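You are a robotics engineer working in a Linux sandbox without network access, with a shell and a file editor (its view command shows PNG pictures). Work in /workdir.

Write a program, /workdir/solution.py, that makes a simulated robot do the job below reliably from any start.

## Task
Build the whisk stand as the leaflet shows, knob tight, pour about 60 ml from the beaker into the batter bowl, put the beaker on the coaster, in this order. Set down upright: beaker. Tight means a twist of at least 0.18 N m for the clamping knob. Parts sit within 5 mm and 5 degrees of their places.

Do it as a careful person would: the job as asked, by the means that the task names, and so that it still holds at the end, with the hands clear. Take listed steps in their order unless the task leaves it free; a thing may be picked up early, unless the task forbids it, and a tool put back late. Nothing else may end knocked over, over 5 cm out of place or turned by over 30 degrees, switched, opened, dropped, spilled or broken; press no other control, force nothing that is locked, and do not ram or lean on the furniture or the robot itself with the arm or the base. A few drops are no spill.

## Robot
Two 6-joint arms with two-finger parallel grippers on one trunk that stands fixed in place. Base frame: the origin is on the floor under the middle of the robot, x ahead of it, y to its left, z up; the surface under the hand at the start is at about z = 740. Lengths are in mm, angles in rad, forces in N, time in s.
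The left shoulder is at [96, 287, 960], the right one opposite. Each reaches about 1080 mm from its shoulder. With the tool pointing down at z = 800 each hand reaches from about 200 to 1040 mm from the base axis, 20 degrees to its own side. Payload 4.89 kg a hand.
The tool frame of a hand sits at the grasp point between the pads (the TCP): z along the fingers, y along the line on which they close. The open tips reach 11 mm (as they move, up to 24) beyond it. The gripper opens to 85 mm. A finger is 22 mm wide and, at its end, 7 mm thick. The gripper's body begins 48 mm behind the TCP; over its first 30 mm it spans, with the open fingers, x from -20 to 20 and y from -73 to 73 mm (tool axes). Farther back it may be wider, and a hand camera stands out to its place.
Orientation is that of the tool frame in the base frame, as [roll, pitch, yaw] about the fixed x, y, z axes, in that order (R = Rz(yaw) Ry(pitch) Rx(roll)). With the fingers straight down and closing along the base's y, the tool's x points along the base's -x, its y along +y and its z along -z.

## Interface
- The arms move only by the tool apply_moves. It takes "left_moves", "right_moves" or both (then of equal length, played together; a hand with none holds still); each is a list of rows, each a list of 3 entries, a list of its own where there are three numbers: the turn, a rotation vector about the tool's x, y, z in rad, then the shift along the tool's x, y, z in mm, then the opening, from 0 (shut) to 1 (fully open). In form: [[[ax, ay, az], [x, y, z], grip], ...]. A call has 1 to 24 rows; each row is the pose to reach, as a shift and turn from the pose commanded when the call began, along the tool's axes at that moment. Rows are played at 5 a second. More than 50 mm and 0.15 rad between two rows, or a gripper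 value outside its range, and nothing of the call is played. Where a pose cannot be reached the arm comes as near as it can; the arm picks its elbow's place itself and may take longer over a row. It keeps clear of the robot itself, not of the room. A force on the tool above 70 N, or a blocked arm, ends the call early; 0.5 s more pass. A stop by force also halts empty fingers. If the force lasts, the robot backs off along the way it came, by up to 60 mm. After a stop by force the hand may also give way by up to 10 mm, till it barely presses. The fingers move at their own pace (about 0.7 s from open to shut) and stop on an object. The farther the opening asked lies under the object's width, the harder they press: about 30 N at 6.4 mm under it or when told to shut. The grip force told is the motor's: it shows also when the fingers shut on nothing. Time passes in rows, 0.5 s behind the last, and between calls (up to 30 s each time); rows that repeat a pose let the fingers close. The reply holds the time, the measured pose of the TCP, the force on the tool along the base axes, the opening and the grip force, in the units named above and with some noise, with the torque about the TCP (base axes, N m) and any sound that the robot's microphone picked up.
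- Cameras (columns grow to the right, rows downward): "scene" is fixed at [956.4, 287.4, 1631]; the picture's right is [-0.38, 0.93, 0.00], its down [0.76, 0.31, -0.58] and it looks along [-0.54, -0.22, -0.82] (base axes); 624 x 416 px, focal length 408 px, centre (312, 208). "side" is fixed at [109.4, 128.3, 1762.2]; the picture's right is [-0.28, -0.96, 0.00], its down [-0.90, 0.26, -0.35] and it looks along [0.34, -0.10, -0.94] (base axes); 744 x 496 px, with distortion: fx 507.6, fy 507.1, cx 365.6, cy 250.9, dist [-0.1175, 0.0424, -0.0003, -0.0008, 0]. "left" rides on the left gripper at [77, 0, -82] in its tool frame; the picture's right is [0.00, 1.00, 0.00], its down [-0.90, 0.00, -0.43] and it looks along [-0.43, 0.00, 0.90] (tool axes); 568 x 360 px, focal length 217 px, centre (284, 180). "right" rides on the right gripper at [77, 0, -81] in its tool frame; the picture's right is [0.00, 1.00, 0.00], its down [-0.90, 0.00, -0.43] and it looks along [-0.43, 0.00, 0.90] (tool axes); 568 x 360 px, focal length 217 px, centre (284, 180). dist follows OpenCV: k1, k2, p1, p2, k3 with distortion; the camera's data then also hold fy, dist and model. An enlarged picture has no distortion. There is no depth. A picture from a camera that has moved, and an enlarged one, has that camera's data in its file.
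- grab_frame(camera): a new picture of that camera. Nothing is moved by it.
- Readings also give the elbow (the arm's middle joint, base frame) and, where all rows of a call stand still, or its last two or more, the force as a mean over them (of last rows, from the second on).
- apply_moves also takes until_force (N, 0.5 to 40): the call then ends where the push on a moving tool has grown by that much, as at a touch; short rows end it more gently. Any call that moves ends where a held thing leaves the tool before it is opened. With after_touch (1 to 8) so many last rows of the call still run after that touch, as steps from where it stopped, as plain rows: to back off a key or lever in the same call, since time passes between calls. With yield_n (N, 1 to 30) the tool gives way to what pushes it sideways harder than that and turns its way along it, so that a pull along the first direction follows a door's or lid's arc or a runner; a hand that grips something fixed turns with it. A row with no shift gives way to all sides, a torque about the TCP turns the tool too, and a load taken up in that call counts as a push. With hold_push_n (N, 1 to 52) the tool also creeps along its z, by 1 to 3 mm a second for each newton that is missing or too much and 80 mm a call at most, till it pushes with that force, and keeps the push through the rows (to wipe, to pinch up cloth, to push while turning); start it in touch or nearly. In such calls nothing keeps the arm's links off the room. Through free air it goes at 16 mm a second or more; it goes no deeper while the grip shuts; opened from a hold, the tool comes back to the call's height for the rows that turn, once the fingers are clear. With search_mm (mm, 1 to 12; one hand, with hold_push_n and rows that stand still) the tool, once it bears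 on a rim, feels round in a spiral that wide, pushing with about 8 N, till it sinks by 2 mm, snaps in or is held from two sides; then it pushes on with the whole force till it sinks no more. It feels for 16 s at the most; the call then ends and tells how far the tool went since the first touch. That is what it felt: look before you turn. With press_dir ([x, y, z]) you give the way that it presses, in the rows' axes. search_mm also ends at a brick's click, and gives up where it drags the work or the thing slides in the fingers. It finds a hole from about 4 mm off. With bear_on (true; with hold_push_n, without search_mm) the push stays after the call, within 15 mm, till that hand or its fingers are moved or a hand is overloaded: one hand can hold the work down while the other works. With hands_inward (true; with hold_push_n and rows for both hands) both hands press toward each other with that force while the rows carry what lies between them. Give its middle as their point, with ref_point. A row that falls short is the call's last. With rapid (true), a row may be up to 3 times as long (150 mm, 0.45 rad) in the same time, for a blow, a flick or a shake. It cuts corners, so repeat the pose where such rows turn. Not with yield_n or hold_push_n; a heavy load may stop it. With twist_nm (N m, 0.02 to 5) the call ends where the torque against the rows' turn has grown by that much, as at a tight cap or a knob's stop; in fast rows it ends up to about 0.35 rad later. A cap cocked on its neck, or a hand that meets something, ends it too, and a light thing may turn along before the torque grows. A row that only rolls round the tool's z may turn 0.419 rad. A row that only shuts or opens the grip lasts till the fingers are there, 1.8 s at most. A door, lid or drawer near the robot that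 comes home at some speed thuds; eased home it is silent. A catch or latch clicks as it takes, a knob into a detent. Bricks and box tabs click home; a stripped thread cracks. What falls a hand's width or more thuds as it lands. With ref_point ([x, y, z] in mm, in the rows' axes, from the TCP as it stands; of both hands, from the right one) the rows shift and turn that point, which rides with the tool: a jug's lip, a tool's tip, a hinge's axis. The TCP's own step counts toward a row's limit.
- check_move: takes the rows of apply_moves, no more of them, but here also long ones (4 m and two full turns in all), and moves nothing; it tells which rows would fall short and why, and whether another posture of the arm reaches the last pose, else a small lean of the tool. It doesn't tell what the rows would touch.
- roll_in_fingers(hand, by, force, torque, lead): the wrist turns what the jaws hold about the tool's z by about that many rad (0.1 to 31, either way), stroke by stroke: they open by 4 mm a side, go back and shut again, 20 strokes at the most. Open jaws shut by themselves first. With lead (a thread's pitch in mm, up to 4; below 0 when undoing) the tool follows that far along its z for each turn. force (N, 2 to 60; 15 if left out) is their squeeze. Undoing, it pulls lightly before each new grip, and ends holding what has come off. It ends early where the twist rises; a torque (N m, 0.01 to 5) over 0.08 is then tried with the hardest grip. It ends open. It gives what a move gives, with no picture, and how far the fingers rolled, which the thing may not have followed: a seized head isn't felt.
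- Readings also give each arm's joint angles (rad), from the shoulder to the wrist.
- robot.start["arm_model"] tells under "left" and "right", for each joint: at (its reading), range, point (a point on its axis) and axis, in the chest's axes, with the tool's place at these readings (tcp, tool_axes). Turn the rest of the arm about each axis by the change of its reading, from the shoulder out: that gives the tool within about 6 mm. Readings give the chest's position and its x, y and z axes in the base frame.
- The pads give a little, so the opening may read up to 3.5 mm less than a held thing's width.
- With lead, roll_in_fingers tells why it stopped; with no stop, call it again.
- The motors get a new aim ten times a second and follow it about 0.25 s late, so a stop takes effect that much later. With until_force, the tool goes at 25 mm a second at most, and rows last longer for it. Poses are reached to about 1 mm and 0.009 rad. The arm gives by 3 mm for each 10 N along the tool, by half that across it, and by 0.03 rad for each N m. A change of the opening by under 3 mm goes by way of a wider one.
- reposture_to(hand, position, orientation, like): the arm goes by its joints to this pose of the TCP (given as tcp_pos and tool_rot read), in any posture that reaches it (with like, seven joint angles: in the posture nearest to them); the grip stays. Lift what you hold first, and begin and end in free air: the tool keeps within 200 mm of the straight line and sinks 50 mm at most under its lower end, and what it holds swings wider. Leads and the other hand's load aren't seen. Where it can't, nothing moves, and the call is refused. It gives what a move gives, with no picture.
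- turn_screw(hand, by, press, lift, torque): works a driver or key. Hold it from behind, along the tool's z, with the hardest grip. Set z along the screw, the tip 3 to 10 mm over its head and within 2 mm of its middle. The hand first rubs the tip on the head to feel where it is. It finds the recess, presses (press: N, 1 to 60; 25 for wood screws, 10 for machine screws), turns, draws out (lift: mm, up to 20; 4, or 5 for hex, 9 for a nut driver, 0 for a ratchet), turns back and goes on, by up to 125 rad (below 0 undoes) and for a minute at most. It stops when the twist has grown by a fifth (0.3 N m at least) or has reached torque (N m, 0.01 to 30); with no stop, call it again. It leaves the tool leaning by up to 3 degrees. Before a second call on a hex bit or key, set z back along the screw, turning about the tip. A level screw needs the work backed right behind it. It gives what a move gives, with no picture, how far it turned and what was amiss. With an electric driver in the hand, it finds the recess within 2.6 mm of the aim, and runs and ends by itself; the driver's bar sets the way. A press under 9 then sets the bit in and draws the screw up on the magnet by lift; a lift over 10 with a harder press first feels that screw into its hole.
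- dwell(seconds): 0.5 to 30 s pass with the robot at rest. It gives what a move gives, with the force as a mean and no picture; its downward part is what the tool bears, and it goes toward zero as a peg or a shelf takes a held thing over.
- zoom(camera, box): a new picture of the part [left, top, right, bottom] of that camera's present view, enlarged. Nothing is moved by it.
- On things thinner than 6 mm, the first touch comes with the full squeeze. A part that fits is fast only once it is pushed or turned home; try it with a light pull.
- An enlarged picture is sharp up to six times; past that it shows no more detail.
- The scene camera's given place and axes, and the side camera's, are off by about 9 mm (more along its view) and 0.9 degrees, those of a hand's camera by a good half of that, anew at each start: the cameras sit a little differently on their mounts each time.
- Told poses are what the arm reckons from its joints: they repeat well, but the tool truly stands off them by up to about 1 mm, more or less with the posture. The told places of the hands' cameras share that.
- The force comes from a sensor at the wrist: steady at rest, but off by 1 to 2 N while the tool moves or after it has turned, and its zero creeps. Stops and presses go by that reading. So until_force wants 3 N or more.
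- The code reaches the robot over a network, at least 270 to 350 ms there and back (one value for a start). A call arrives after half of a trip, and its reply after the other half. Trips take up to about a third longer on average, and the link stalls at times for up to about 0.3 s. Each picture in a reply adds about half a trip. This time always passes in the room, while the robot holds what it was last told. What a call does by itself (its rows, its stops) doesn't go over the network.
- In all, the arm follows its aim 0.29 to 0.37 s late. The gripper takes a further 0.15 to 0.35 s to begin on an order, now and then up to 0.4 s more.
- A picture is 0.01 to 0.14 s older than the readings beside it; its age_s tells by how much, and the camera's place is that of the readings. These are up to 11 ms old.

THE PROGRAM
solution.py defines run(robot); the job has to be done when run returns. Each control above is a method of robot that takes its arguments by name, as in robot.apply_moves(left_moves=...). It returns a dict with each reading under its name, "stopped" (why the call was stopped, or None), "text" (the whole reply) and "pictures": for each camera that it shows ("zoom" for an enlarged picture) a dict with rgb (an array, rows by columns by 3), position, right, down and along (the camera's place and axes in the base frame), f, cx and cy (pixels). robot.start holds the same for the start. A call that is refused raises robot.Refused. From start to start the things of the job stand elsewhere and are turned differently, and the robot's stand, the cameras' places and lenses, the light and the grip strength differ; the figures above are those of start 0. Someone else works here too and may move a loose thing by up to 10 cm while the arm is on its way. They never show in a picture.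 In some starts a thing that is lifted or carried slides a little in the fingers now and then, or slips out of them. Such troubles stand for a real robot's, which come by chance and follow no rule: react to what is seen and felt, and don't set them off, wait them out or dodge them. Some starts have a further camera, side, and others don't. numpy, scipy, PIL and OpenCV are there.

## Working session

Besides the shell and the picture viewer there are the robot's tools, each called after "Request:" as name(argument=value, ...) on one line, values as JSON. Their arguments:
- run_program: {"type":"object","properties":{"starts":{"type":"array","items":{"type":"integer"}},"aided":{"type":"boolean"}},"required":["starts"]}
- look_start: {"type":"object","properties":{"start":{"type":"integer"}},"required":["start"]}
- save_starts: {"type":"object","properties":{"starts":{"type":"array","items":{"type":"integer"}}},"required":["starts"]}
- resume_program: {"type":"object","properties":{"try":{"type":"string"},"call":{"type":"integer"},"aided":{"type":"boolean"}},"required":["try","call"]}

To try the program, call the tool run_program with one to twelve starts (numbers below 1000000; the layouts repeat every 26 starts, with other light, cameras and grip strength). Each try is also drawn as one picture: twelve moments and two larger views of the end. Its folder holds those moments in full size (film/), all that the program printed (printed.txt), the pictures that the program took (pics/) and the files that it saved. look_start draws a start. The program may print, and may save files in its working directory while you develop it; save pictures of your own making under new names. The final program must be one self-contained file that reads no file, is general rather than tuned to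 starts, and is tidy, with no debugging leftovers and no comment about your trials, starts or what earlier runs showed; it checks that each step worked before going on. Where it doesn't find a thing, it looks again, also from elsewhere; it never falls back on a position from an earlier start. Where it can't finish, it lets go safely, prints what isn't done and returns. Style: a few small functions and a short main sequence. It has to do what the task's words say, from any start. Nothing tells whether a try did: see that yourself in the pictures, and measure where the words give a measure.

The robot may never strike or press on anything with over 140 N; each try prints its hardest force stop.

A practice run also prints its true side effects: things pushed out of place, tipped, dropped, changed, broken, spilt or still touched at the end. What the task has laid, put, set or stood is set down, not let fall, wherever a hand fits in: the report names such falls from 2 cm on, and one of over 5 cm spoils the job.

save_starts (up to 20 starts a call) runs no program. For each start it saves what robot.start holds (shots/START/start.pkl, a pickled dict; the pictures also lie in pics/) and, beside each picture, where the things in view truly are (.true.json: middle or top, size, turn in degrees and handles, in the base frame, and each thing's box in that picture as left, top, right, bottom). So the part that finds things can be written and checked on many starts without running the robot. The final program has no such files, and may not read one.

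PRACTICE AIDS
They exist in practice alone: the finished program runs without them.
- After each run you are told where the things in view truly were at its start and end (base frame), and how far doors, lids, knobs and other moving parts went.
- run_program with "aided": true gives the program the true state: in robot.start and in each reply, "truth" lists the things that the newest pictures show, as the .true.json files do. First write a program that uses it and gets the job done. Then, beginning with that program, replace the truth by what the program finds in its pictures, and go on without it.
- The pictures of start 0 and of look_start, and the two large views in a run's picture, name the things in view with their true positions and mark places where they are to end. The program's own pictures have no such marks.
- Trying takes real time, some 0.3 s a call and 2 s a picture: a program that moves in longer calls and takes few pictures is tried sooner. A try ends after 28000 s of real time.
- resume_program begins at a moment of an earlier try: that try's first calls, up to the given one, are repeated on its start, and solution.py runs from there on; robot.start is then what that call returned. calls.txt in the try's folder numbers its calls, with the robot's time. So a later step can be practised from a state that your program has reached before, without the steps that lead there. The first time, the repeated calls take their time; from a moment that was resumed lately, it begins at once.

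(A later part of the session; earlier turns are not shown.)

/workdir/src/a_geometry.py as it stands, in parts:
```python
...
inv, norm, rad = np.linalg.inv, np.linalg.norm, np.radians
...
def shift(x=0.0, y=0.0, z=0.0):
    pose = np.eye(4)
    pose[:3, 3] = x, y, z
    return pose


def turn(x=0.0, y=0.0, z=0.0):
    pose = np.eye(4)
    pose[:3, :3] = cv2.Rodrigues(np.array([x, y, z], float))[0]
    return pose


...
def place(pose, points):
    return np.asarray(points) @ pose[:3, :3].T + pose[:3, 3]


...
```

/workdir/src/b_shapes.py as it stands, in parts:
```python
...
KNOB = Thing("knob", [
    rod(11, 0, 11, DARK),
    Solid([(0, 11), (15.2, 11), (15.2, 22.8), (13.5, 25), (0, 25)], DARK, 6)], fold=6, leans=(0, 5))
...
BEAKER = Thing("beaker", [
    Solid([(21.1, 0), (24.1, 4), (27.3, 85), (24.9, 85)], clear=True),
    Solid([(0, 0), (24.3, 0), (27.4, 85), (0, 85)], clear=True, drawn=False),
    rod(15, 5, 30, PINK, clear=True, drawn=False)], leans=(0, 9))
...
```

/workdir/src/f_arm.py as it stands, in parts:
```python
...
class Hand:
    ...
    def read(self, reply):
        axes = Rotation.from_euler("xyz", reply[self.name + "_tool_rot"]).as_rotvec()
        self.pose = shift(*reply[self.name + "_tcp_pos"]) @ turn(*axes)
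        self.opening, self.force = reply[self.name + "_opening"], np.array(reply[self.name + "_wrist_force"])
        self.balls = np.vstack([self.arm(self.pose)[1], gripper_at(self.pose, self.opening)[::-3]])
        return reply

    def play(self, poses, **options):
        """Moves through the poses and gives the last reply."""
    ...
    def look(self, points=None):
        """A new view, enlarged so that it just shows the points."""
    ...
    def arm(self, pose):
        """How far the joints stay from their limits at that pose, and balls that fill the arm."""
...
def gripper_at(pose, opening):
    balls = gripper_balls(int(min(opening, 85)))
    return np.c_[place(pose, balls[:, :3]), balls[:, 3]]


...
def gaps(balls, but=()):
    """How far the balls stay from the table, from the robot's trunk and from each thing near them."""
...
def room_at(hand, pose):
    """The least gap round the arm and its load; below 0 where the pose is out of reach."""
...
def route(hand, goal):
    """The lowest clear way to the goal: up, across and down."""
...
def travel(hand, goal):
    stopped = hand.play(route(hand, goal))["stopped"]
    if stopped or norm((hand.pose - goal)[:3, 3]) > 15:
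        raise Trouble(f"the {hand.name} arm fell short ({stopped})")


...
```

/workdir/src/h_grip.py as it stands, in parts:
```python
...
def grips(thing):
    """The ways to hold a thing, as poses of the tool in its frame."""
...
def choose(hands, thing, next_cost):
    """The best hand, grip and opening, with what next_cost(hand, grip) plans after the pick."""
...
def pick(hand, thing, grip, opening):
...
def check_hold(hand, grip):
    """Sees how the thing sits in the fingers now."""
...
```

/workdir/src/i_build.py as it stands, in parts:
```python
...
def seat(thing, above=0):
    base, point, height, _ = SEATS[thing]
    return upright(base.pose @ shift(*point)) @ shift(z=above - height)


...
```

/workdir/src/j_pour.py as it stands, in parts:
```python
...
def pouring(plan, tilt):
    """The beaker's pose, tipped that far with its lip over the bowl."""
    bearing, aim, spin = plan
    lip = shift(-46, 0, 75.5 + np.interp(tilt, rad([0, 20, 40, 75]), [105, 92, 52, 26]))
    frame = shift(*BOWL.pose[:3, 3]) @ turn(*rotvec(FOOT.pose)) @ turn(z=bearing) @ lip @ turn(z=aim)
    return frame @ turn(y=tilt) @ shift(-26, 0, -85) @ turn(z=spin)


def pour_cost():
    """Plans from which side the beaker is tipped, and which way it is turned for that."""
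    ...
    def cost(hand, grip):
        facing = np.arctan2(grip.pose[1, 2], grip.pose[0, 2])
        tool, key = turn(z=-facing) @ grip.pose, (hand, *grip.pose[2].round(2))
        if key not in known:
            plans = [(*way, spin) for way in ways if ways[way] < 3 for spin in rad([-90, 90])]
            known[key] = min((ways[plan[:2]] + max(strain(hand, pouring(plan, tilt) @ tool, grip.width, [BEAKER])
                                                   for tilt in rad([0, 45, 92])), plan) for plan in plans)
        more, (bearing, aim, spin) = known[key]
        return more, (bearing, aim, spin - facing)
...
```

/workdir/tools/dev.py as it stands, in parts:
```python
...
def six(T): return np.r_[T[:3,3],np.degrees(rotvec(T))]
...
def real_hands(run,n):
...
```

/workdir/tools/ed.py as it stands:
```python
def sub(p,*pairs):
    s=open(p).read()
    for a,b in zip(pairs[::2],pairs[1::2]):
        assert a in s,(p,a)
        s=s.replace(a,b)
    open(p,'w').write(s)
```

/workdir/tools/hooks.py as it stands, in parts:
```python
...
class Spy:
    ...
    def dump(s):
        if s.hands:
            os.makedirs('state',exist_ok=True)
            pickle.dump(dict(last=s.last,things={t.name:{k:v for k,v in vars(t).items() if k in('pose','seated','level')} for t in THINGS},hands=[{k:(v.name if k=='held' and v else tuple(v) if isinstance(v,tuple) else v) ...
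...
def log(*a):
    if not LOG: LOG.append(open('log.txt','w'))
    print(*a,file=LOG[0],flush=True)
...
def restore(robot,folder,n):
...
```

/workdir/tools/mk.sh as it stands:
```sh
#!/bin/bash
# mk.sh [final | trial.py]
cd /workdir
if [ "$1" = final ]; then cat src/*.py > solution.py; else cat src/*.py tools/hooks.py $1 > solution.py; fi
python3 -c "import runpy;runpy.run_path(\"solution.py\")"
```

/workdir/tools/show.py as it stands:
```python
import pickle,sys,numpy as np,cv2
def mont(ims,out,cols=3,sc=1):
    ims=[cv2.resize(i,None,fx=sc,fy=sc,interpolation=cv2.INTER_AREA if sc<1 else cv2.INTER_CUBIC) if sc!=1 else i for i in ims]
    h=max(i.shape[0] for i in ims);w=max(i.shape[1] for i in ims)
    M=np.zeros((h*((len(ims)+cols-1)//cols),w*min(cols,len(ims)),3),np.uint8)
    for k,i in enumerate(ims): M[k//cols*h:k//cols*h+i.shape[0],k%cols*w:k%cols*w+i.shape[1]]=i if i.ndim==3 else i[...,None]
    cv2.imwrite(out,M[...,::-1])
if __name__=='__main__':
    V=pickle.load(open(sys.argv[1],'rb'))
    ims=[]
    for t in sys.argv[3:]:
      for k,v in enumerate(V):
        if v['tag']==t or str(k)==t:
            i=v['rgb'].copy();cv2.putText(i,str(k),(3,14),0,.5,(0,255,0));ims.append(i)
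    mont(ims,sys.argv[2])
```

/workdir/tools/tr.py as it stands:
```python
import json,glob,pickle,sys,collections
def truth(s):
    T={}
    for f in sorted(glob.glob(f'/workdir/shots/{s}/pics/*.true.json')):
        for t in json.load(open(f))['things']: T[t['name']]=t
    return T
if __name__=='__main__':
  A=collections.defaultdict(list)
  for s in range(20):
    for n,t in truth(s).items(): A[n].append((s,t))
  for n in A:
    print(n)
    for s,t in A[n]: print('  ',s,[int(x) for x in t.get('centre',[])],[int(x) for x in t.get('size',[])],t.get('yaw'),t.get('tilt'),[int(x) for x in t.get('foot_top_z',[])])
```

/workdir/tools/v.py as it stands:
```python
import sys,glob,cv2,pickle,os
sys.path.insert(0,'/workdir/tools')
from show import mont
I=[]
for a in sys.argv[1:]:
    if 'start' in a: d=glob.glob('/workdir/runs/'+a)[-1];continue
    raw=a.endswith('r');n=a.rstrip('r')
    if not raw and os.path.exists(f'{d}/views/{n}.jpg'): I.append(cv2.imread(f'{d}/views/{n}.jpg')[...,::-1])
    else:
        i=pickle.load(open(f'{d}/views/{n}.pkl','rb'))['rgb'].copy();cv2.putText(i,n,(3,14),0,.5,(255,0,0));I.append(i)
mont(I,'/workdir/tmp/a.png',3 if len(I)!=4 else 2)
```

```bash
cd /workdir && cat > tmp/p1.py <<'EOF'
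exec(open('/workdir/tools/dev.py').read())
hands=real_hands('012_start0',180);KNOB.pose=seat(KNOB)
G=list(grips(BEAKER))[:2]
for h in hands:
 for g in G:
  facing = np.arctan2(g.pose[1, 2], g.pose[0, 2]);tool=turn(z=-facing)@g.pose
  for spin in (-90,-75,-60,-45,45,60,75,90):
    R=[]
    for b,a in itertools.product(np.arange(-100,101,25),(-45,-30,-15,0,15,30,45)):
        plan=rad([b,a,spin]);S=[];C=[]
        for t in rad([0,45,85]):
            pose=pouring(plan,t)@tool;slack,arm=h.arm(pose);S.append(slack)
            skin=np.pad(place(pouring(plan,t),BEAKER.skin),((0,0),(0,1)))
            C.append(min(gaps(np.vstack([arm,gripper_at(pose,53)]),[BEAKER]).min(),gaps(skin,[BEAKER]).min()))
        R.append((min(C) if min(S)>.15 else -99,min(S),b,a))
    R.sort(reverse=True)
    print(h.name,round(np.degrees(np.arccos(-g.pose[2,2]))),spin,sum(r[0]>10 for r in R),np.round(R[:4],1).tolist())
EOF
python3 tmp/p1.py
```

```text
left 52 -90 0 [[2.2, 0.6, 75.0, -15.0], [2.2, 0.3, 50.0, -15.0], [-2.0, 0.4, 100.0, -15.0], [-5.8, 0.5, 75.0, -30.0]]
left 52 -75 0 [[1.1, 0.5, 25.0, 45.0], [1.0, 0.6, 0.0, 45.0], [0.9, 0.4, 50.0, 45.0], [0.0, 0.3, -25.0, 45.0]]
left 52 -60 9 [[12.4, 0.3, 50.0, 30.0], [12.0, 0.3, 75.0, 15.0], [11.8, 0.4, 50.0, 15.0], [11.6, 0.5, 25.0, 30.0]]
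left 52 -45 4 [[12.0, 0.5, 0.0, 30.0], [11.2, 0.5, -25.0, 30.0], [10.8, 0.4, 25.0, 30.0], [10.4, 0.3, 25.0, 45.0]]
left 52 45 6 [[12.0, 0.5, -25.0, -30.0], [11.2, 0.5, -50.0, -30.0], [10.8, 0.5, 0.0, -30.0], [10.8, 0.5, -25.0, -45.0]]
left 52 60 5 [[11.5, 0.3, 25.0, -30.0], [10.6, 0.4, 0.0, -30.0], [10.5, 0.4, 75.0, -45.0], [10.3, 0.2, 50.0, -45.0]]
left 52 75 0 [[1.1, 0.3, 0.0, -45.0], [1.1, 0.3, 25.0, -45.0], [1.0, 0.3, -25.0, -45.0], [1.0, 0.2, 75.0, -45.0]]
left 52 90 0 [[-5.2, 0.2, -25.0, 0.0], [-6.5, 0.2, -100.0, 15.0], [-7.8, 0.3, -100.0, 0.0], [-10.9, 0.2, -75.0, -15.0]]
left 60 -90 0 [[-3.2, 0.3, 100.0, -15.0], [-4.0, 0.4, 75.0, -30.0], [-4.2, 0.5, 75.0, -15.0], [-5.3, 0.2, 50.0, -15.0]]
left 60 -75 0 [[3.5, 0.3, 50.0, 45.0], [2.8, 0.3, 25.0, 45.0], [1.9, 0.5, 0.0, 45.0], [0.9, 0.3, 0.0, 30.0]]
left 60 -60 12 [[12.6, 0.3, 50.0, 30.0], [12.4, 0.3, 50.0, 15.0], [12.1, 0.4, 50.0, 0.0], [12.0, 0.3, 75.0, 15.0]]
left 60 -45 9 [[14.4, 0.3, 50.0, 15.0], [14.3, 0.3, 25.0, 15.0], [13.2, 0.5, 0.0, 15.0], [12.6, 0.2, 50.0, 30.0]]
left 60 45 12 [[13.3, 0.3, 25.0, -30.0], [13.2, 0.3, 0.0, -30.0], [12.2, 0.3, -25.0, -15.0], [12.0, 0.4, -25.0, -30.0]]
left 60 60 9 [[12.4, 0.3, 50.0, -30.0], [11.7, 0.3, 25.0, -30.0], [11.3, 0.3, 25.0, -15.0], [11.0, 0.5, 75.0, -30.0]]
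left 60 75 0 [[4.0, 0.3, 25.0, -45.0], [3.2, 0.2, 0.0, -45.0], [2.2, 0.3, -25.0, -45.0], [1.5, 0.2, -50.0, -45.0]]
left 60 90 0 [[-4.3, 0.2, -25.0, 15.0], [-4.8, 0.2, -100.0, 15.0], [-12.1, 0.2, -50.0, 30.0], [-12.2, 0.3, -75.0, -15.0]]
right 52 -90 0 [[-12.5, 0.4, 100.0, 45.0], [-27.5, 0.6, -100.0, -45.0], [-27.6, 0.4, -100.0, -15.0], [-28.0, 0.4, -75.0, -30.0]]
right 52 -75 0 [[-1.5, 0.2, 100.0, 30.0], [-3.5, 0.4, 100.0, 45.0], [-22.5, 0.4, -100.0, 30.0], [-25.1, 0.4, -50.0, -15.0]]
right 52 -60 0 [[-1.0, 0.4, 100.0, 30.0], [-3.5, 0.5, 100.0, 45.0], [-5.2, 0.3, -75.0, 15.0], [-9.1, 0.6, -100.0, 30.0]]
right 52 -45 0 [[2.8, 0.2, 50.0, 0.0], [-1.2, 0.3, 75.0, 45.0], [-5.0, 0.6, 100.0, 30.0], [-5.2, 0.2, 75.0, -15.0]]
right 52 45 0 [[9.8, 0.4, 25.0, -45.0], [7.7, 0.5, 25.0, -30.0], [4.6, 0.4, 50.0, -45.0], [2.1, 0.5, 50.0, -30.0]]
right 52 60 5 [[11.5, 0.4, 25.0, -30.0], [10.6, 0.5, 0.0, -30.0], [10.5, 0.7, 75.0, -45.0], [10.3, 0.5, 50.0, -45.0]]
right 52 75 0 [[1.3, 0.6, 50.0, -45.0], [1.1, 0.4, 0.0, -45.0], [1.1, 0.4, 25.0, -45.0], [1.0, 0.6, 75.0, -45.0]]
right 52 90 0 [[-5.2, 0.5, -25.0, 0.0], [-8.7, 0.5, -50.0, 15.0], [-12.5, 0.5, 25.0, -45.0], [-12.8, 0.4, -25.0, -15.0]]
right 60 -90 0 [[-11.7, 0.3, 100.0, 45.0], [-29.0, 0.5, -100.0, -45.0], [-30.7, 0.4, -100.0, -15.0], [-31.0, 0.4, -100.0, -30.0]]
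right 60 -75 0 [[-1.5, 0.3, 100.0, 30.0], [-3.5, 0.3, 100.0, 45.0], [-18.1, 0.4, -75.0, 0.0], [-21.8, 0.4, -75.0, -30.0]]
right 60 -60 0 [[1.6, 0.5, -100.0, 30.0], [-0.5, 0.3, 75.0, 45.0], [-1.0, 0.4, 100.0, 30.0], [-3.5, 0.5, 100.0, 45.0]]
right 60 -45 0 [[5.2, 0.3, 75.0, 30.0], [2.9, 0.4, 100.0, 15.0], [1.2, 0.3, 100.0, 0.0], [0.7, 0.2, 75.0, -15.0]]
right 60 45 2 [[13.3, 0.4, 25.0, -30.0], [10.1, 0.3, 25.0, -45.0], [10.0, 0.3, 50.0, -45.0], [9.6, 0.3, 50.0, -30.0]]
right 60 60 9 [[12.4, 0.5, 50.0, -30.0], [11.7, 0.3, 25.0, -30.0], [11.3, 0.4, 25.0, -15.0], [11.0, 0.6, 75.0, -30.0]]
right 60 75 0 [[4.2, 0.5, 50.0, -45.0], [4.0, 0.6, 75.0, -45.0], [4.0, 0.3, 25.0, -45.0], [3.2, 0.2, 0.0, -45.0]]
right 60 90 0 [[-4.3, 0.5, -25.0, 15.0], [-10.8, 0.2, 0.0, -45.0], [-11.5, 0.4, 25.0, -45.0], [-12.1, 0.4, -50.0, 30.0]]
```

```bash
cd /workdir && python3 - <<'EOF'
exec(open('tools/ed.py').read())
sub('src/j_pour.py','rad([-90, 90])','rad([-60, -45, 45, 60])','[0, 45, 92]','[0, 45, 85]','60, 92]','60, 85]')
EOF
cat > tmp/e1.py <<'EOF'
def trial(robot):
    hands=restore(robot,'012_start0',180)
    KNOB.pose=seat(KNOB)
    hand,grip,opening,plan=choose(hands,BEAKER,pour_cost())
    pick(hand,BEAKER,grip,opening)
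    def rel():
        t=robot.truth['beaker'];log('      TRUE in tool',place(inv(hand.pose),t['centre']),t['tilt'],t['yaw'])
    check_hold(hand,grip);rel()
    tool=lambda t:pouring(plan,rad(t))@inv(hand.hold)
    hold=hand.hold
    travel(hand,tool(0))
    check_hold(hand,grip);rel()
    for top in (65,70,70,75,80):
        hand.hold=hold
        hand.play([tool(t) for t in list(range(5,50,5))+list(np.linspace(50,top,12))])
        robot.dwell(seconds=1)
        hand.look();rel()
        robot.dwell(seconds=7)
        hand.look();rel()
        hand.play([tool(t) for t in range(top,-1,-5)])
        robot.dwell(seconds=4)
        check_hold(hand,grip);rel()
EOF
tools/mk.sh tmp/e1.py
```

```text
(no output)
```

Request:
resume_program(try="012_start0", call=180, aided=true)

```text
start 0: the program ran to its end; ended at 773 s after 55 calls; force stops 0; side effects: batter cup is still touched; picture: runs/016_start0/film.png
truly, at the start (base frame, mm): whisk stand foot middle [558.0, 61.0, 774.0], turned -89.0 degrees; steel column middle [406.0, -58.0, 823.0], turned 108.0 degrees; batter bowl middle [590.0, 293.0, 787.0], turned -114.0 degrees; holder arm middle [418.0, 92.0, 758.0], turned -92.0 degrees; geared whisk middle [734.0, -56.0, 763.0], turned 178.0 degrees; clamping knob middle [412.0, -182.0, 797.0], turned -89.0 degrees; blender motor middle [418.0, -277.0, 804.0], turned -54.0 degrees; battery pack middle [534.0, -321.0, 767.0], turned -155.0 degrees; beaker middle [386.0, 346.0, 791.0], turned 73.0 degrees; coaster middle [415.0, 237.0, 753.0], turned -89.0 degrees; whisk holder middle [595.0, -121.0, 813.0], turned -89.0 degrees; column rest middle [411.0, -149.0, 766.0], turned -89.0 degrees; tea towel middle [685.0, 547.0,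 761.0], its own corners [[803.0, 566.0, 741.0], [676.0, 620.0, 741.0], [618.0, 479.0, 741.0], [644.0, 436.0, 741.0]], 22% lying open; yellow backdrop board middle [518.0, 63.0, 744.0], turned -89.0 degrees
truly, at the end (base frame, mm): whisk stand foot middle [558.0, 61.0, 775.0], turned -89.0 degrees; steel column middle [559.0, -25.0, 840.0], turned 91.0 degrees; batter bowl middle [562.0, 101.0, 802.0], turned -113.0 degrees; holder arm middle [558.0, 35.0, 893.0], turned -89.0 degrees; geared whisk middle [557.0, 83.0, 858.0], turned 118.0 degrees; clamping knob middle [559.0, -24.0, 916.0], turned 2.0 degrees; blender motor middle [557.0, 85.0, 980.0], turned -85.0 degrees; battery pack middle [557.0, 86.0, 1045.0], turned -154.0 degrees; beaker middle [574.0, 164.0, 902.0], turned -74.0 degrees; coaster middle [415.0, 237.0, 753.0], turned -89.0 degrees; yellow backdrop board middle [518.0, 63.0, 745.0], turned -89.0 degrees; whisk stand leaflet middle [833.0, 222.0, 873.0], turned -84.0 degrees; whisk holder middle [596.0, -121.0, 813.0], turned -89.0 degrees; column rest middle [411.0, -148.0, 766.0], turned -89.0 degrees; tea towel middle [685.0, 547.0, 761.0], its own corners [[803.0, 566.0, 741.0], [676.0, 620.0, 741.0], [618.0, 480.0, 741.0], [644.0, 436.0, 740.0]], 22% lying open
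```

```bash
cd /workdir && grep -v dwell runs/016_start0/log.txt | cut -c1-200; ls runs/016_start0/views
```

```text
>> choose ['beaker'] cpu 1.4 right grip [ -0.02  -0.44  62.35 -93.36  98.21  45.53] w 53 open 79 posture [  0.86 641.14   3.15  -0.79   0.5    0.45] plan (np.float64(0.0), np.float64(-0.52359877559829
#181 607s apply l n=20 g=65  p=[409.0, 600.4, 1148.7] F=[0.3, 1.2, 0.4] M=[-0.15, 0.0, -0.1] op=65.1 
#182 613s apply r n=24 g=85  p=[661.0, 9.2, 1119.7] F=[-0.6, 1.5, -1.0] M=[-0.09, -0.11, -0.14] op=85.1 
#183 618s apply r n=17 g=85  p=[466.9, 341.5, 903.7] F=[-2.0, 2.6, -1.8] M=[-0.02, -0.17, -0.25] op=85.1 
#185 620s apply r n=8 g=85  p=[318.9, 348.8, 941.6] F=[-1.2, 2.1, -2.0] M=[0.06, -0.1, -0.18] op=85.1 right hand out of reach, approached as far as the arm can: row 6 (row 6: the arm would meet the ot
   fit beaker v[184, 186] like 0.65 moved [-1.49  0.74 -2.78  0.02  0.68 -0.01] at [384.05 345.52 749.13] err [-1.68 -0.53  0.63] tilt 0.4/0 yaw -0.0/73.0
#187 624s apply r n=7 g=79  p=[384.7, 345.1, 855.6] F=[-1.8, 2.2, -2.0] M=[0.05, -0.14, -0.22] op=79.5 
   fit beaker v[184, 186, 188] like 0.57 moved [ 0.19 -0.2  -0.1  -0.31 -0.3   0.  ] at [384.47 345.08 749.04] err [-1.49 -0.73  0.54] tilt 0.3/0 yaw -0.0/73.0
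#189 628s apply r n=4 g=79 {'until_force': 8} p=[383.6, 344.6, 811.7] F=[0.0, 0.1, 0.1] M=[-0.02, -0.01, 0.0] op=79.5 
#190 630s apply r n=2 g=0  p=[384.6, 344.9, 811.9] F=[1.0, 0.2, 2.3] M=[0.06, 0.1, 0.06] op=53.6 
#191 632s apply r n=4 g=0  p=[383.9, 345.6, 841.5] F=[0.4, 0.1, -2.4] M=[0.05, 0.04, 0.05] op=53.6 
>> pick ['right', 'beaker'] cpu 1.0 
   fit beaker v[192] like 0.40 moved [ 0.93 -0.11 -1.22  0.04 -3.01 -0.06] at [384.12 347.4  778.73] err [-1.05 -1.56  0.18] tilt 2.6/0 yaw 0.0/73.0
      TRUE in tool [15.21 -1.05 13.82] 0 73.0
#193 639s apply r n=24 g=0  p=[524.3, 212.6, 979.8] F=[2.1, -3.6, 1.6] M=[0.4, 0.54, 0.32] op=53.6 
#194 642s apply r n=10 g=0  p=[572.8, 167.6, 924.4] F=[3.4, -4.8, 3.4] M=[0.85, 0.6, 0.01] op=53.6 
   fit beaker v[195] like 0.33 moved [-1.78 -0.1   0.92  0.05 -0.31 -0.05] at [573.06 166.45 862.34] err [-0.91  1.75  1.84] tilt 0.4/3 yaw -145.3/-72.0
      TRUE in tool [14.33 -0.35 16.14] 3 -72.0
#196 648s apply r n=22 g=0  p=[574.8, 171.8, 887.9] F=[-0.6, -3.9, 3.3] M=[0.15, 0.57, 0.52] op=53.6 
      TRUE in tool [14.13  1.07 15.33] 66 -48.0
      TRUE in tool [14.13  1.07 15.33] 66 -48.0
#201 663s apply r n=15 g=0  p=[572.0, 167.4, 924.1] F=[3.7, -3.7, 3.2] M=[0.72, 0.62, -0.08] op=53.6 
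   fit beaker v[203] like 0.34 moved [-0.29 -0.36  0.11  0.01 -0.75 -0.02] at [571.81 167.05 861.44] err [-1.58  2.63  1.93] tilt 0.9/3 yaw -145.3/-73.0
      TRUE in tool [15.09 -0.5  16.35] 3 -73.0
#204 674s apply r n=22 g=0  p=[573.9, 171.7, 886.4] F=[-0.1, -3.1, 3.9] M=[0.03, 0.68, 0.46] op=53.6 
      TRUE in tool [14.68  0.84 15.08] 71 -44.0
      TRUE in tool [14.68  0.84 15.08] 71 -44.0
#209 689s apply r n=16 g=0  p=[572.9, 166.9, 924.1] F=[3.4, -4.8, 2.8] M=[0.79, 0.56, 0.02] op=53.6 
   fit beaker v[211] like 0.36 moved [-0.83 -0.07  0.59  0.04 -0.89 -0.05] at [573.28 166.32 861.53] err [-1.07  1.75  2.03] tilt 0.7/3 yaw -145.5/-73.0
      TRUE in tool [15.24 -0.19 16.16] 3 -73.0
#212 700s apply r n=22 g=0  p=[573.7, 170.6, 886.9] F=[-0.8, -3.6, 3.5] M=[0.06, 0.59, 0.5] op=53.6 
      TRUE in tool [14.68  0.41 15.6 ] 71 -44.0
      TRUE in tool [14.68  0.41 15.6 ] 71 -44.0
#217 715s apply r n=16 g=0  p=[571.6, 168.1, 924.2] F=[3.5, -4.1, 2.6] M=[0.71, 0.55, -0.05] op=53.6 
   fit beaker v[219] like 0.38 moved [ 0.17 -0.68  0.23  0.14 -1.14 -0.17] at [570.47 167.37 861.12] err [-2.54  2.22  1.61] tilt 1.1/3 yaw -145.7/-73.0
      TRUE in tool [15.1   0.18 16.47] 3 -73.0
#220 726s apply r n=22 g=0  p=[574.6, 169.7, 885.9] F=[-1.4, -3.3, 3.8] M=[-0.01, 0.6, 0.45] op=53.6 
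      TRUE in tool [15.09  0.6  15.36] 76 -40.0
      TRUE in tool [15.09  0.6  15.36] 76 -40.0
#225 741s apply r n=17 g=0  p=[571.8, 167.5, 924.0] F=[3.1, -4.5, 2.9] M=[0.76, 0.52, 0.01] op=53.6 
   fit beaker v[227] like 0.38 moved [-0.9  -0.22  0.27  0.07 -3.88 -0.09] at [573.79 164.32 861.74] err [-1.81  2.57  2.15] tilt 3.7/1 yaw -145.5/-74.0
      TRUE in tool [13.89 -0.16 17.56] 1 -74.0
#228 752s apply r n=22 g=0  p=[572.4, 168.1, 888.1] F=[-0.9, -3.0, 4.2] M=[-0.09, 0.7, 0.44] op=53.6 
      TRUE in tool [14.08  0.43 16.49] 79 -38.0
      TRUE in tool [14.08  0.43 16.49] 79 -38.0
#233 767s apply r n=18 g=0  p=[571.9, 167.0, 923.7] F=[3.6, -4.6, 2.6] M=[0.76, 0.57, -0.02] op=53.6 
   fit beaker v[235] like 0.38 moved [-0.5  -0.15 -0.07  0.03 -4.1  -0.04] at [573.75 164.21 861.37] err [-1.9   2.52  1.77] tilt 3.8/1 yaw -145.2/-74.0
      TRUE in tool [13.94  0.02 17.03] 1 -74.0
end 771.9 cpu 5.153825944
184.pkl
186.jpg
186.pkl
188.jpg
188.pkl
192.jpg
192.pkl
195.jpg
195.pkl
198.pkl
200.pkl
203.jpg
203.pkl
206.pkl
208.pkl
211.jpg
211.pkl
214.pkl
216.pkl
219.jpg
219.pkl
222.pkl
224.pkl
227.jpg
227.pkl
230.pkl
232.pkl
235.jpg
235.pkl
```

```bash
cd /workdir && grep "#185" runs/016_start0/log.txt; python3 tools/v.py 016_start0 192r 195 198r 200r 203r 208r 211r 219r 222r 227r 230r 235r
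```

```text
#185 620s apply r n=8 g=85  p=[318.9, 348.8, 941.6] F=[-1.2, 2.1, -2.0] M=[0.06, -0.1, -0.18] op=85.1 right hand out of reach, approached as far as the arm can: row 6 (row 6: the arm would meet the other arm; short by 13.0 mm and 0.0 rad)
```

View /workdir/tmp/a.png

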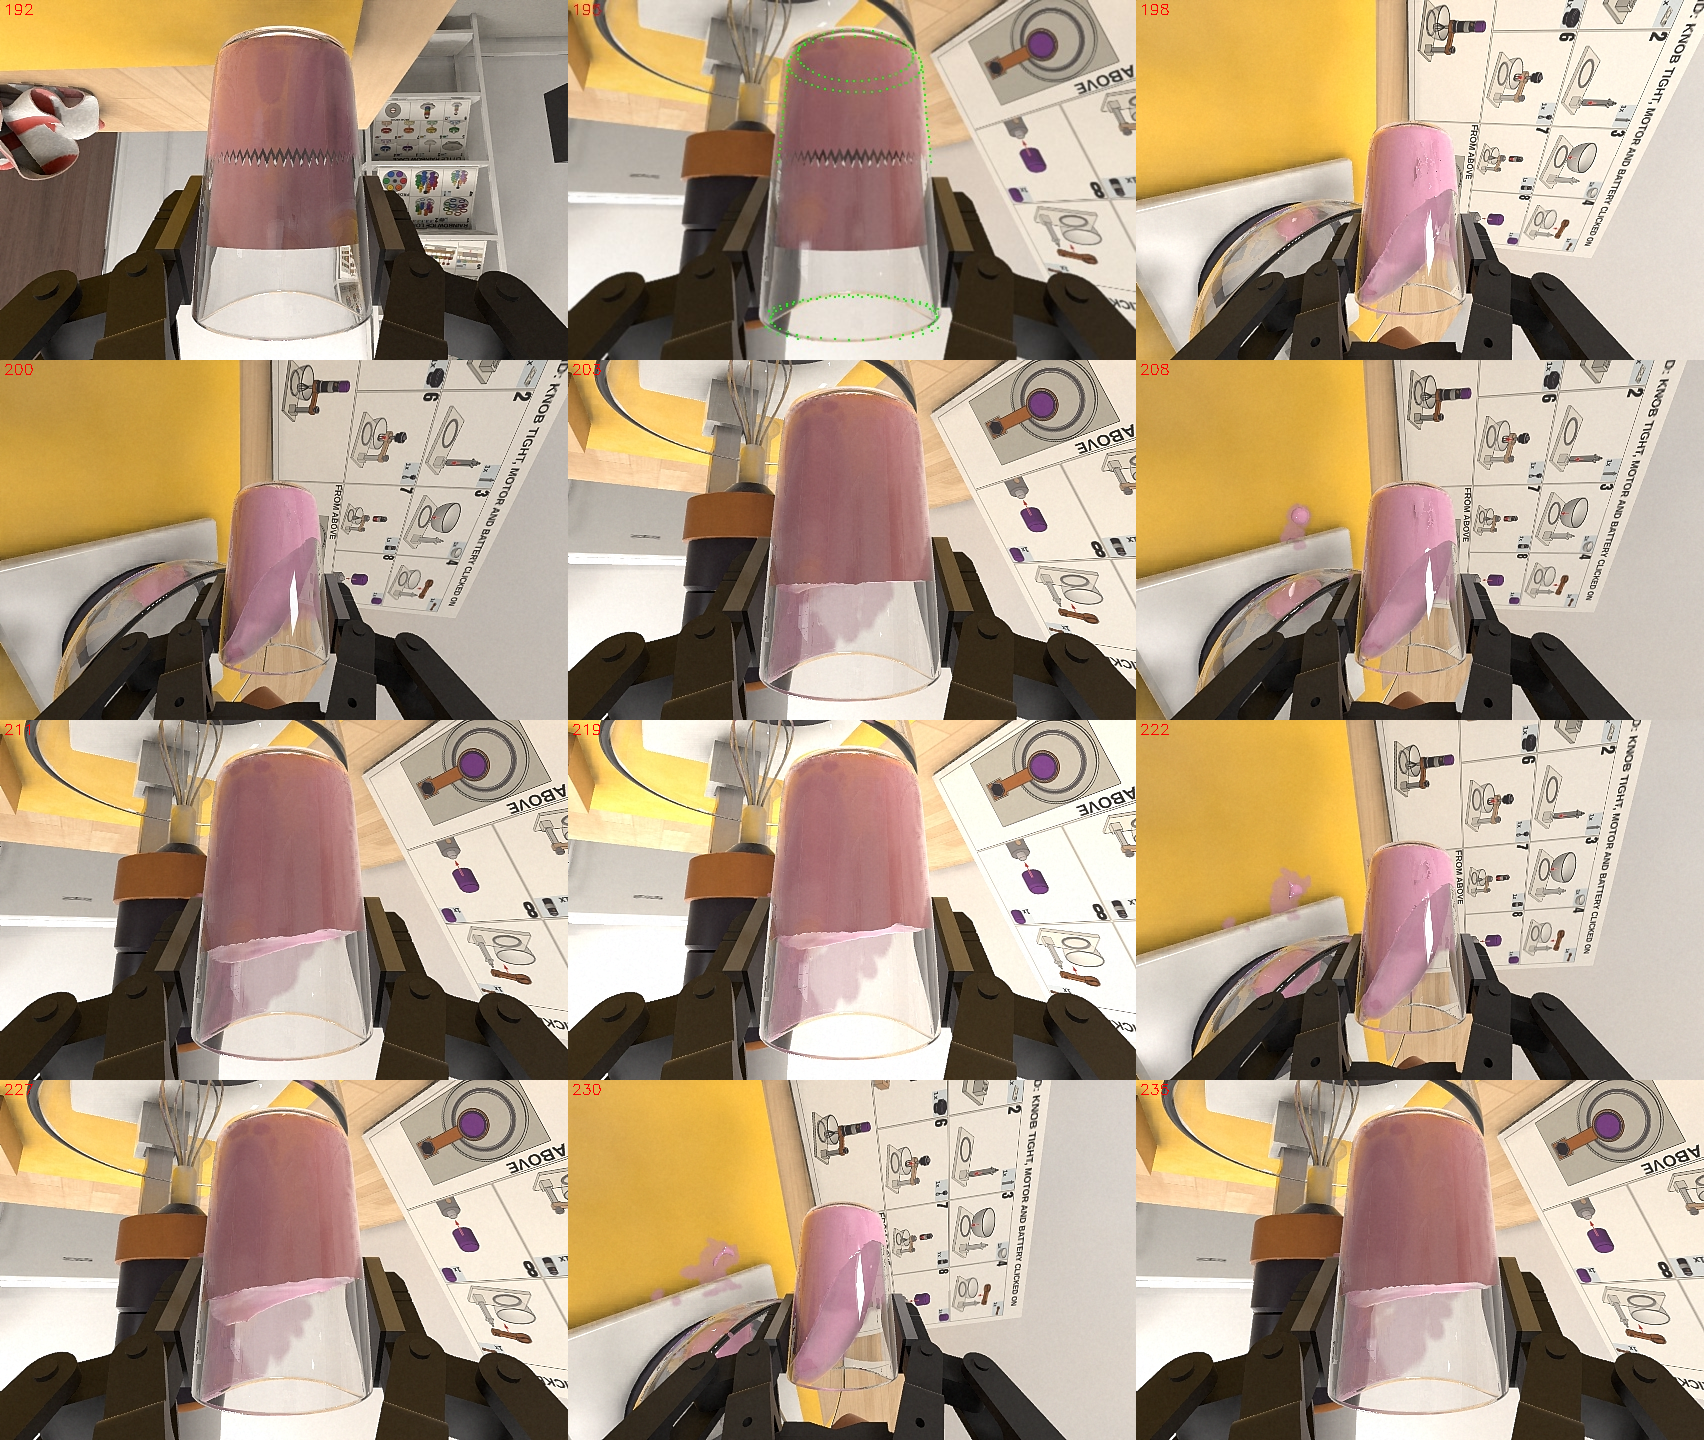

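View /workdir/runs/016_start0/film.png

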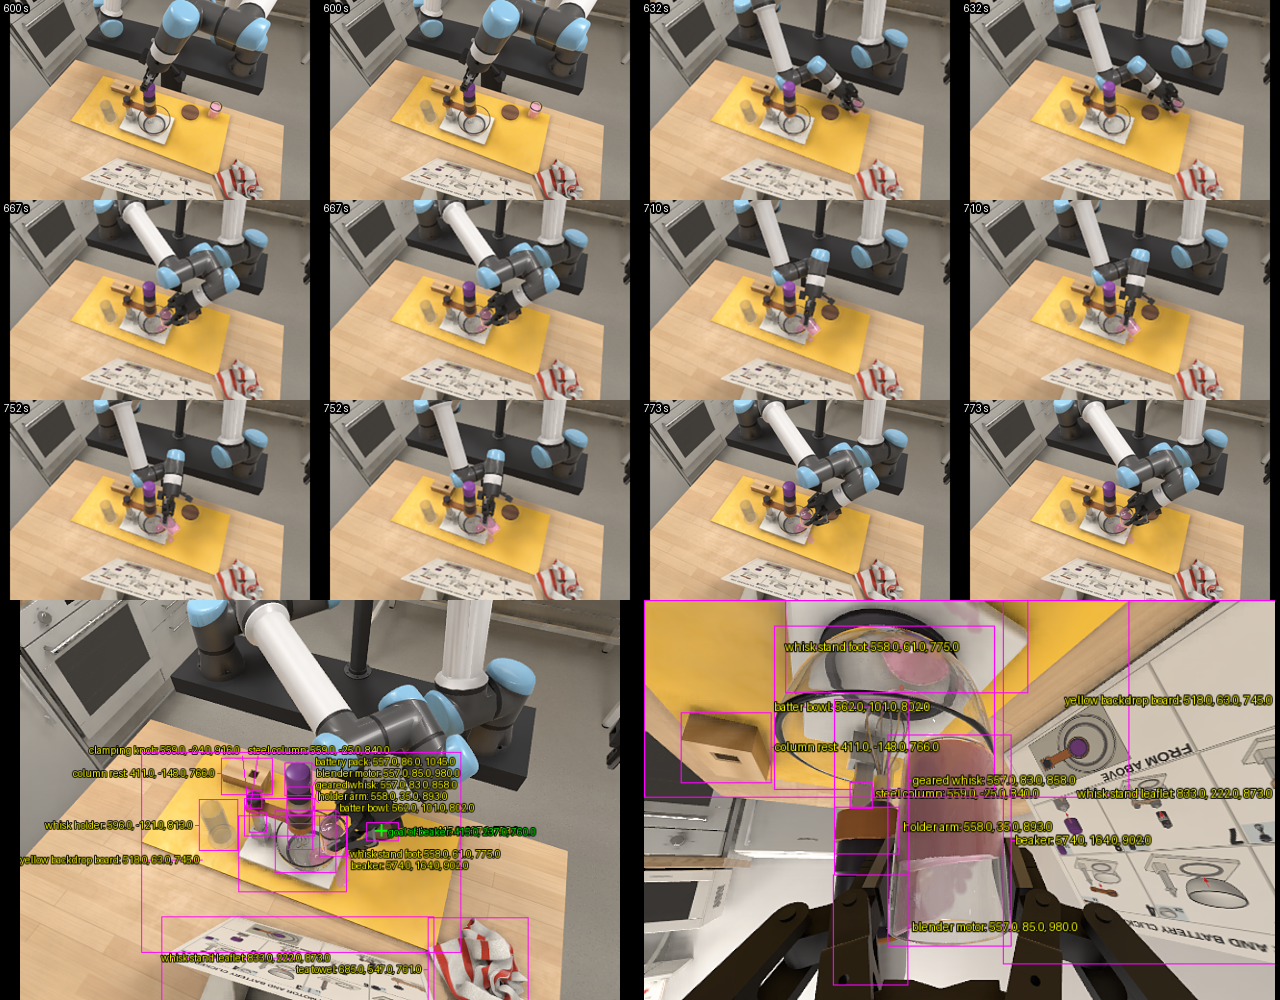

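```bash
cd /workdir && cat > tmp/e1.py <<'EOF'
def trial(robot):
    num=int(os.path.basename(os.getcwd())[:3])
    top={17:85,18:95,19:105}[num]
    hands=restore(robot,'012_start0',180)
    KNOB.pose=seat(KNOB)
    hand,grip,opening,plan=choose(hands,BEAKER,pour_cost())
    pick(hand,BEAKER,grip,opening)
    def rel():
        t=robot.truth['beaker'];log('      TRUE in tool',place(inv(hand.pose),t['centre']),t['tilt'],t['yaw'])
    hold=hand.hold
    tool=lambda t:shift(0,150,0)@pouring(plan,rad(t))@inv(hold)
    travel(hand,tool(0))
    check_hold(hand,grip);rel()
    c=robot.start['pictures']['scene']
    def scene():
        d=place(shift(0,150,0)@pouring(plan,1.5),[26,0,70])-c['position']-[0,0,25]
        u,v=c['cx']+c['f']*d@c['right']/(d@c['along']),c['cy']+c['f']*d@c['down']/(d@c['along'])
        p=robot.zoom(camera='scene',box=[u-54,v-36,u+54,v+36])['pictures']['zoom']
        pickle.dump(p,open(f'views/{robot.n}.pkl','wb'));log('scene',robot.n,robot.clock)
    robot.dwell(seconds=3);log(robot.last['right_wrist_force'])
    hand.play([tool(t) for t in range(5,top+1,5)])
    scene();scene();hand.look();scene();rel()
    hand.play([tool(t) for t in range(top,-1,-5)])
    scene()
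    robot.dwell(seconds=3);log(robot.last['right_wrist_force'])
    check_hold(hand,grip);rel()
EOF
tools/mk.sh tmp/e1.py
```

```text
(no output)
```

Request:
resume_program(try="012_start0", call=180, aided=true)

```text
start 0: the program ran to its end; ended at 632 s after 11 calls; force stops 0; side effects: batter cup is still touched; picture: runs/017_start0/film.png
truly, at the start (base frame, mm): whisk stand foot middle [558.0, 61.0, 774.0], turned -89.0 degrees; steel column middle [406.0, -58.0, 823.0], turned 108.0 degrees; batter bowl middle [590.0, 293.0, 787.0], turned -114.0 degrees; holder arm middle [418.0, 92.0, 758.0], turned -92.0 degrees; geared whisk middle [734.0, -56.0, 763.0], turned 178.0 degrees; clamping knob middle [412.0, -182.0, 797.0], turned -89.0 degrees; blender motor middle [418.0, -277.0, 804.0], turned -54.0 degrees; battery pack middle [534.0, -321.0, 767.0], turned -155.0 degrees; beaker middle [386.0, 346.0, 791.0], turned 73.0 degrees; coaster middle [415.0, 237.0, 753.0], turned -89.0 degrees; whisk holder middle [595.0, -121.0, 813.0], turned -89.0 degrees; column rest middle [411.0, -149.0, 766.0], turned -89.0 degrees; tea towel middle [685.0, 547.0, 761.0], its own corners [[803.0, 566.0, 741.0], [676.0, 620.0, 741.0], [618.0, 479.0, 741.0], [644.0, 436.0, 741.0]], 22% lying open; yellow backdrop board middle [518.0, 63.0, 744.0], turned -89.0 degrees
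truly, at the end (base frame, mm): whisk stand foot middle [558.0, 61.0, 774.0], turned -89.0 degrees; steel column middle [559.0, -25.0, 839.0], turned 91.0 degrees; batter bowl middle [562.0, 101.0, 802.0], turned -113.0 degrees; holder arm middle [558.0, 35.0, 892.0], turned -89.0 degrees; geared whisk middle [558.0, 83.0, 858.0], turned 119.0 degrees; clamping knob middle [559.0, -24.0, 916.0], turned 2.0 degrees; blender motor middle [558.0, 85.0, 980.0], turned -84.0 degrees; battery pack middle [558.0, 86.0, 1045.0], turned -153.0 degrees; beaker middle [386.0, 346.0, 821.0], turned 73.0 degrees; coaster middle [415.0, 237.0, 753.0], turned -89.0 degrees; yellow backdrop board middle [518.0, 63.0, 744.0], turned -89.0 degrees; tea towel middle [685.0, 547.0, 761.0], its own corners [[803.0, 566.0, 741.0], [676.0, 620.0, 741.0], [618.0, 480.0, 741.0], [644.0, 436.0, 740.0]], 22% lying open
e "solution.py", line 752, in route
    raise Trouble(f"the {hand.name} arm finds no clear way")
<run_path>.Trouble: the right arm finds no clear way
```

Request:
resume_program(try="012_start0", call=180, aided=true)

```text
start 0: the program ran to its end; ended at 633 s after 11 calls; force stops 0; side effects: batter cup is still touched; picture: runs/018_start0/film.png
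truly, at the start (base frame, mm): whisk stand foot middle [558.0, 61.0, 774.0], turned -89.0 degrees; steel column middle [406.0, -58.0, 823.0], turned 108.0 degrees; batter bowl middle [590.0, 293.0, 787.0], turned -114.0 degrees; holder arm middle [418.0, 92.0, 758.0], turned -92.0 degrees; geared whisk middle [734.0, -56.0, 763.0], turned 178.0 degrees; clamping knob middle [412.0, -182.0, 797.0], turned -89.0 degrees; blender motor middle [418.0, -277.0, 804.0], turned -54.0 degrees; battery pack middle [534.0, -321.0, 767.0], turned -155.0 degrees; beaker middle [386.0, 346.0, 791.0], turned 73.0 degrees; coaster middle [415.0, 237.0, 753.0], turned -89.0 degrees; whisk holder middle [595.0, -121.0, 813.0], turned -89.0 degrees; column rest middle [411.0, -149.0, 766.0], turned -89.0 degrees; tea towel middle [685.0, 547.0, 761.0], its own corners [[803.0, 566.0, 741.0], [676.0, 620.0, 741.0], [618.0, 479.0, 741.0], [644.0, 436.0, 741.0]], 22% lying open; yellow backdrop board middle [518.0, 63.0, 744.0], turned -89.0 degrees
truly, at the end (base frame, mm): whisk stand foot middle [558.0, 61.0, 774.0], turned -89.0 degrees; steel column middle [559.0, -25.0, 839.0], turned 91.0 degrees; batter bowl middle [562.0, 101.0, 802.0], turned -113.0 degrees; holder arm middle [558.0, 35.0, 892.0], turned -89.0 degrees; geared whisk middle [558.0, 83.0, 858.0], turned 119.0 degrees; clamping knob middle [559.0, -24.0, 916.0], turned 2.0 degrees; blender motor middle [558.0, 85.0, 980.0], turned -84.0 degrees; battery pack middle [558.0, 86.0, 1045.0], turned -153.0 degrees; beaker middle [386.0, 346.0, 821.0], turned 73.0 degrees; coaster middle [415.0, 237.0, 753.0], turned -89.0 degrees; yellow backdrop board middle [518.0, 63.0, 744.0], turned -89.0 degrees; tea towel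 middle [685.0, 547.0, 761.0], its own corners [[803.0, 566.0, 741.0], [676.0, 620.0, 741.0], [618.0, 480.0, 741.0], [644.0, 436.0, 740.0]], 22% lying open
e "solution.py", line 752, in route
    raise Trouble(f"the {hand.name} arm finds no clear way")
<run_path>.Trouble: the right arm finds no clear way
```

```bash
cd /workdir && cat > tmp/p1.py <<'EOF'
exec(open('/workdir/tools/dev.py').read())
hands=real_hands('012_start0',180);KNOB.pose=seat(KNOB)
hand,grip,opening,plan=choose(hands[:1],BEAKER,pour_cost())
print(np.degrees(plan),six(grip.pose))
hand.held=BEAKER;hand.hold=inv(grip.pose);hand.pose=shift(z=30)@BEAKER.pose@grip.pose;hand.opening=53;hand.grip=0
tool=lambda t:shift(0,150,0)@pouring(plan,rad(t))@grip.pose
print(len(route(hand,tool(0))),[(round(room_at(hand,tool(t))),hand.arm(tool(t))[0].round(2)) for t in range(0,120,15)],six(pouring(plan,1.5)),pouring(plan,1.5)[:3,2])
EOF
python3 tmp/p1.py; sed -i 's/{17:85,18:95,19:105}/{19:85,20:95,21:105}/; s/choose(hands,/choose(hands[:1],/; s/right_wrist/left_wrist/' tmp/e1.py; tools/mk.sh tmp/e1.py
```

```text
[   0.    30.  -147.1] [   0.09   -0.44   62.35 -107.62   87.     52.49]
43 [(90, np.float64(0.55)), (90, np.float64(0.8)), (90, np.float64(1.01)), (86, np.float64(1.09)), (90, np.float64(1.2)), (90, np.float64(1.2)), (78, np.float64(1.09)), (41, np.float64(0.95))] [513.86 219.16 886.97  78.01 -79.69 116.78] [ 0.52 -0.85  0.07]
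```

Request:
resume_program(try="012_start0", call=180, aided=true)

```text
start 0: the program ran to its end; ended at 659 s after 23 calls; force stops 0; side effects: spilled 27 ml or g; batter cup is still touched; something was spilt; picture: runs/019_start0/film.png
truly, at the start (base frame, mm): whisk stand foot middle [558.0, 61.0, 774.0], turned -89.0 degrees; steel column middle [406.0, -58.0, 823.0], turned 108.0 degrees; batter bowl middle [590.0, 293.0, 787.0], turned -114.0 degrees; holder arm middle [418.0, 92.0, 758.0], turned -92.0 degrees; geared whisk middle [734.0, -56.0, 763.0], turned 178.0 degrees; clamping knob middle [412.0, -182.0, 797.0], turned -89.0 degrees; blender motor middle [418.0, -277.0, 804.0], turned -54.0 degrees; battery pack middle [534.0, -321.0, 767.0], turned -155.0 degrees; beaker middle [386.0, 346.0, 791.0], turned 73.0 degrees; coaster middle [415.0, 237.0, 753.0], turned -89.0 degrees; whisk holder middle [595.0, -121.0, 813.0], turned -89.0 degrees; column rest middle [411.0, -149.0, 766.0], turned -89.0 degrees; tea towel middle [685.0, 547.0, 761.0], its own corners [[803.0, 566.0, 741.0], [676.0, 620.0, 741.0], [618.0, 479.0, 741.0], [644.0, 436.0, 741.0]], 22% lying open; yellow backdrop board middle [518.0, 63.0, 744.0], turned -89.0 degrees
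truly, at the end (base frame, mm): whisk stand foot middle [558.0, 61.0, 774.0], turned -89.0 degrees; steel column middle [559.0, -25.0, 839.0], turned 91.0 degrees; batter bowl middle [561.0, 102.0, 802.0], turned -113.0 degrees; holder arm middle [558.0, 36.0, 892.0], turned -89.0 degrees; geared whisk middle [557.0, 83.0, 858.0], turned 119.0 degrees; clamping knob middle [559.0, -24.0, 916.0], turned 2.0 degrees; blender motor middle [557.0, 85.0, 980.0], turned -84.0 degrees; battery pack middle [557.0, 86.0, 1045.0], turned -153.0 degrees; beaker middle [545.0, 317.0, 902.0], turned -133.0 degrees; coaster middle [415.0, 237.0, 753.0], turned -89.0 degrees; whisk stand leaflet middle [833.0, 222.0, 873.0], turned -84.0 degrees; yellow backdrop board middle [518.0, 63.0, 744.0], turned -89.0 degrees; tea towel middle [685.0, 547.0, 761.0], its own corners [[803.0, 566.0, 741.0], [676.0, 620.0, 741.0], [618.0, 480.0, 741.0], [644.0, 436.0, 740.0]], 22% lying open
```

```bash
cd /workdir && cut -c1-200 runs/019_start0/log.txt | tail -22; python3 tools/v.py 019_start0 $(ls runs/019_start0/views/*.pkl | xargs -n1 basename | sed 's/.pkl/r/' | tail -7)
```

```text
#188 622s apply l n=4 g=79 {'until_force': 8} p=[386.5, 344.8, 811.6] F=[-0.7, -0.1, 0.1] M=[0.0, -0.07, -0.07] op=79.5 
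#189 624s apply l n=2 g=0  p=[386.6, 344.8, 811.7] F=[-0.9, 0.0, 0.2] M=[-0.01, -0.1, -0.08] op=52.9 
#190 626s apply l n=4 g=0  p=[386.3, 345.1, 841.4] F=[0.0, -0.5, -2.2] M=[0.07, 0.02, -0.01] op=52.9 
>> pick ['left', 'beaker'] cpu 1.2 
#191 632s apply l n=24 g=0  p=[471.3, 330.8, 980.5] F=[0.0, -1.0, -2.6] M=[0.02, -0.05, 0.21] op=52.9 
#192 638s apply l n=21 g=0  p=[546.0, 317.9, 922.2] F=[0.8, -0.8, -3.5] M=[-0.16, 0.14, 0.07] op=52.9 
   fit beaker v[193] like 0.43 moved [-0.72  0.    0.88 -0.01 -0.32  0.01] at [545.19 316.13 860.05] err [ 0.28 -0.59  1.54] tilt 0.3/0 yaw 154.6/-132.0
      TRUE in tool [16.08 -0.63 13.87] 0 -132.0
#194 642s dwell r n= g=-1 {'seconds': 3} p=[406.8, -599.3, 1148.7] F=[0.0, 1.8, 1.1] M=[-0.3, 0.03, 0.02] op=70.3 
[0.8, -0.8, -3.9]
#195 647s apply l n=18 g=0  p=[546.9, 317.0, 891.1] F=[1.6, 2.4, -5.7] M=[-0.15, 0.5, 0.43] op=52.9 
scene 196 646.7
scene 197 646.7
scene 199 646.7
      TRUE in tool [15.43  0.18 14.21] 85 -147.0
#200 654s apply l n=19 g=0  p=[545.8, 318.4, 923.2] F=[0.2, -0.4, -4.4] M=[-0.34, 0.13, 0.14] op=52.9 
scene 201 653.6
#202 658s dwell r n= g=-1 {'seconds': 3} p=[406.7, -599.3, 1148.7] F=[0.6, 1.8, 0.8] M=[-0.31, 0.11, 0.02] op=70.3 
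[0.2, -0.3, -4.1]
   fit beaker v[203] like 0.42 moved [ 0.25  0.   -0.28 -0.04 -0.52  0.05] at [544.66 316.64 861.03] err [0.03 0.16 1.53] tilt 0.8/1 yaw 154.3/-133.0
      TRUE in tool [15.78 -0.18 14.25] 1 -133.0
end 658.0 cpu 3.315511596
```

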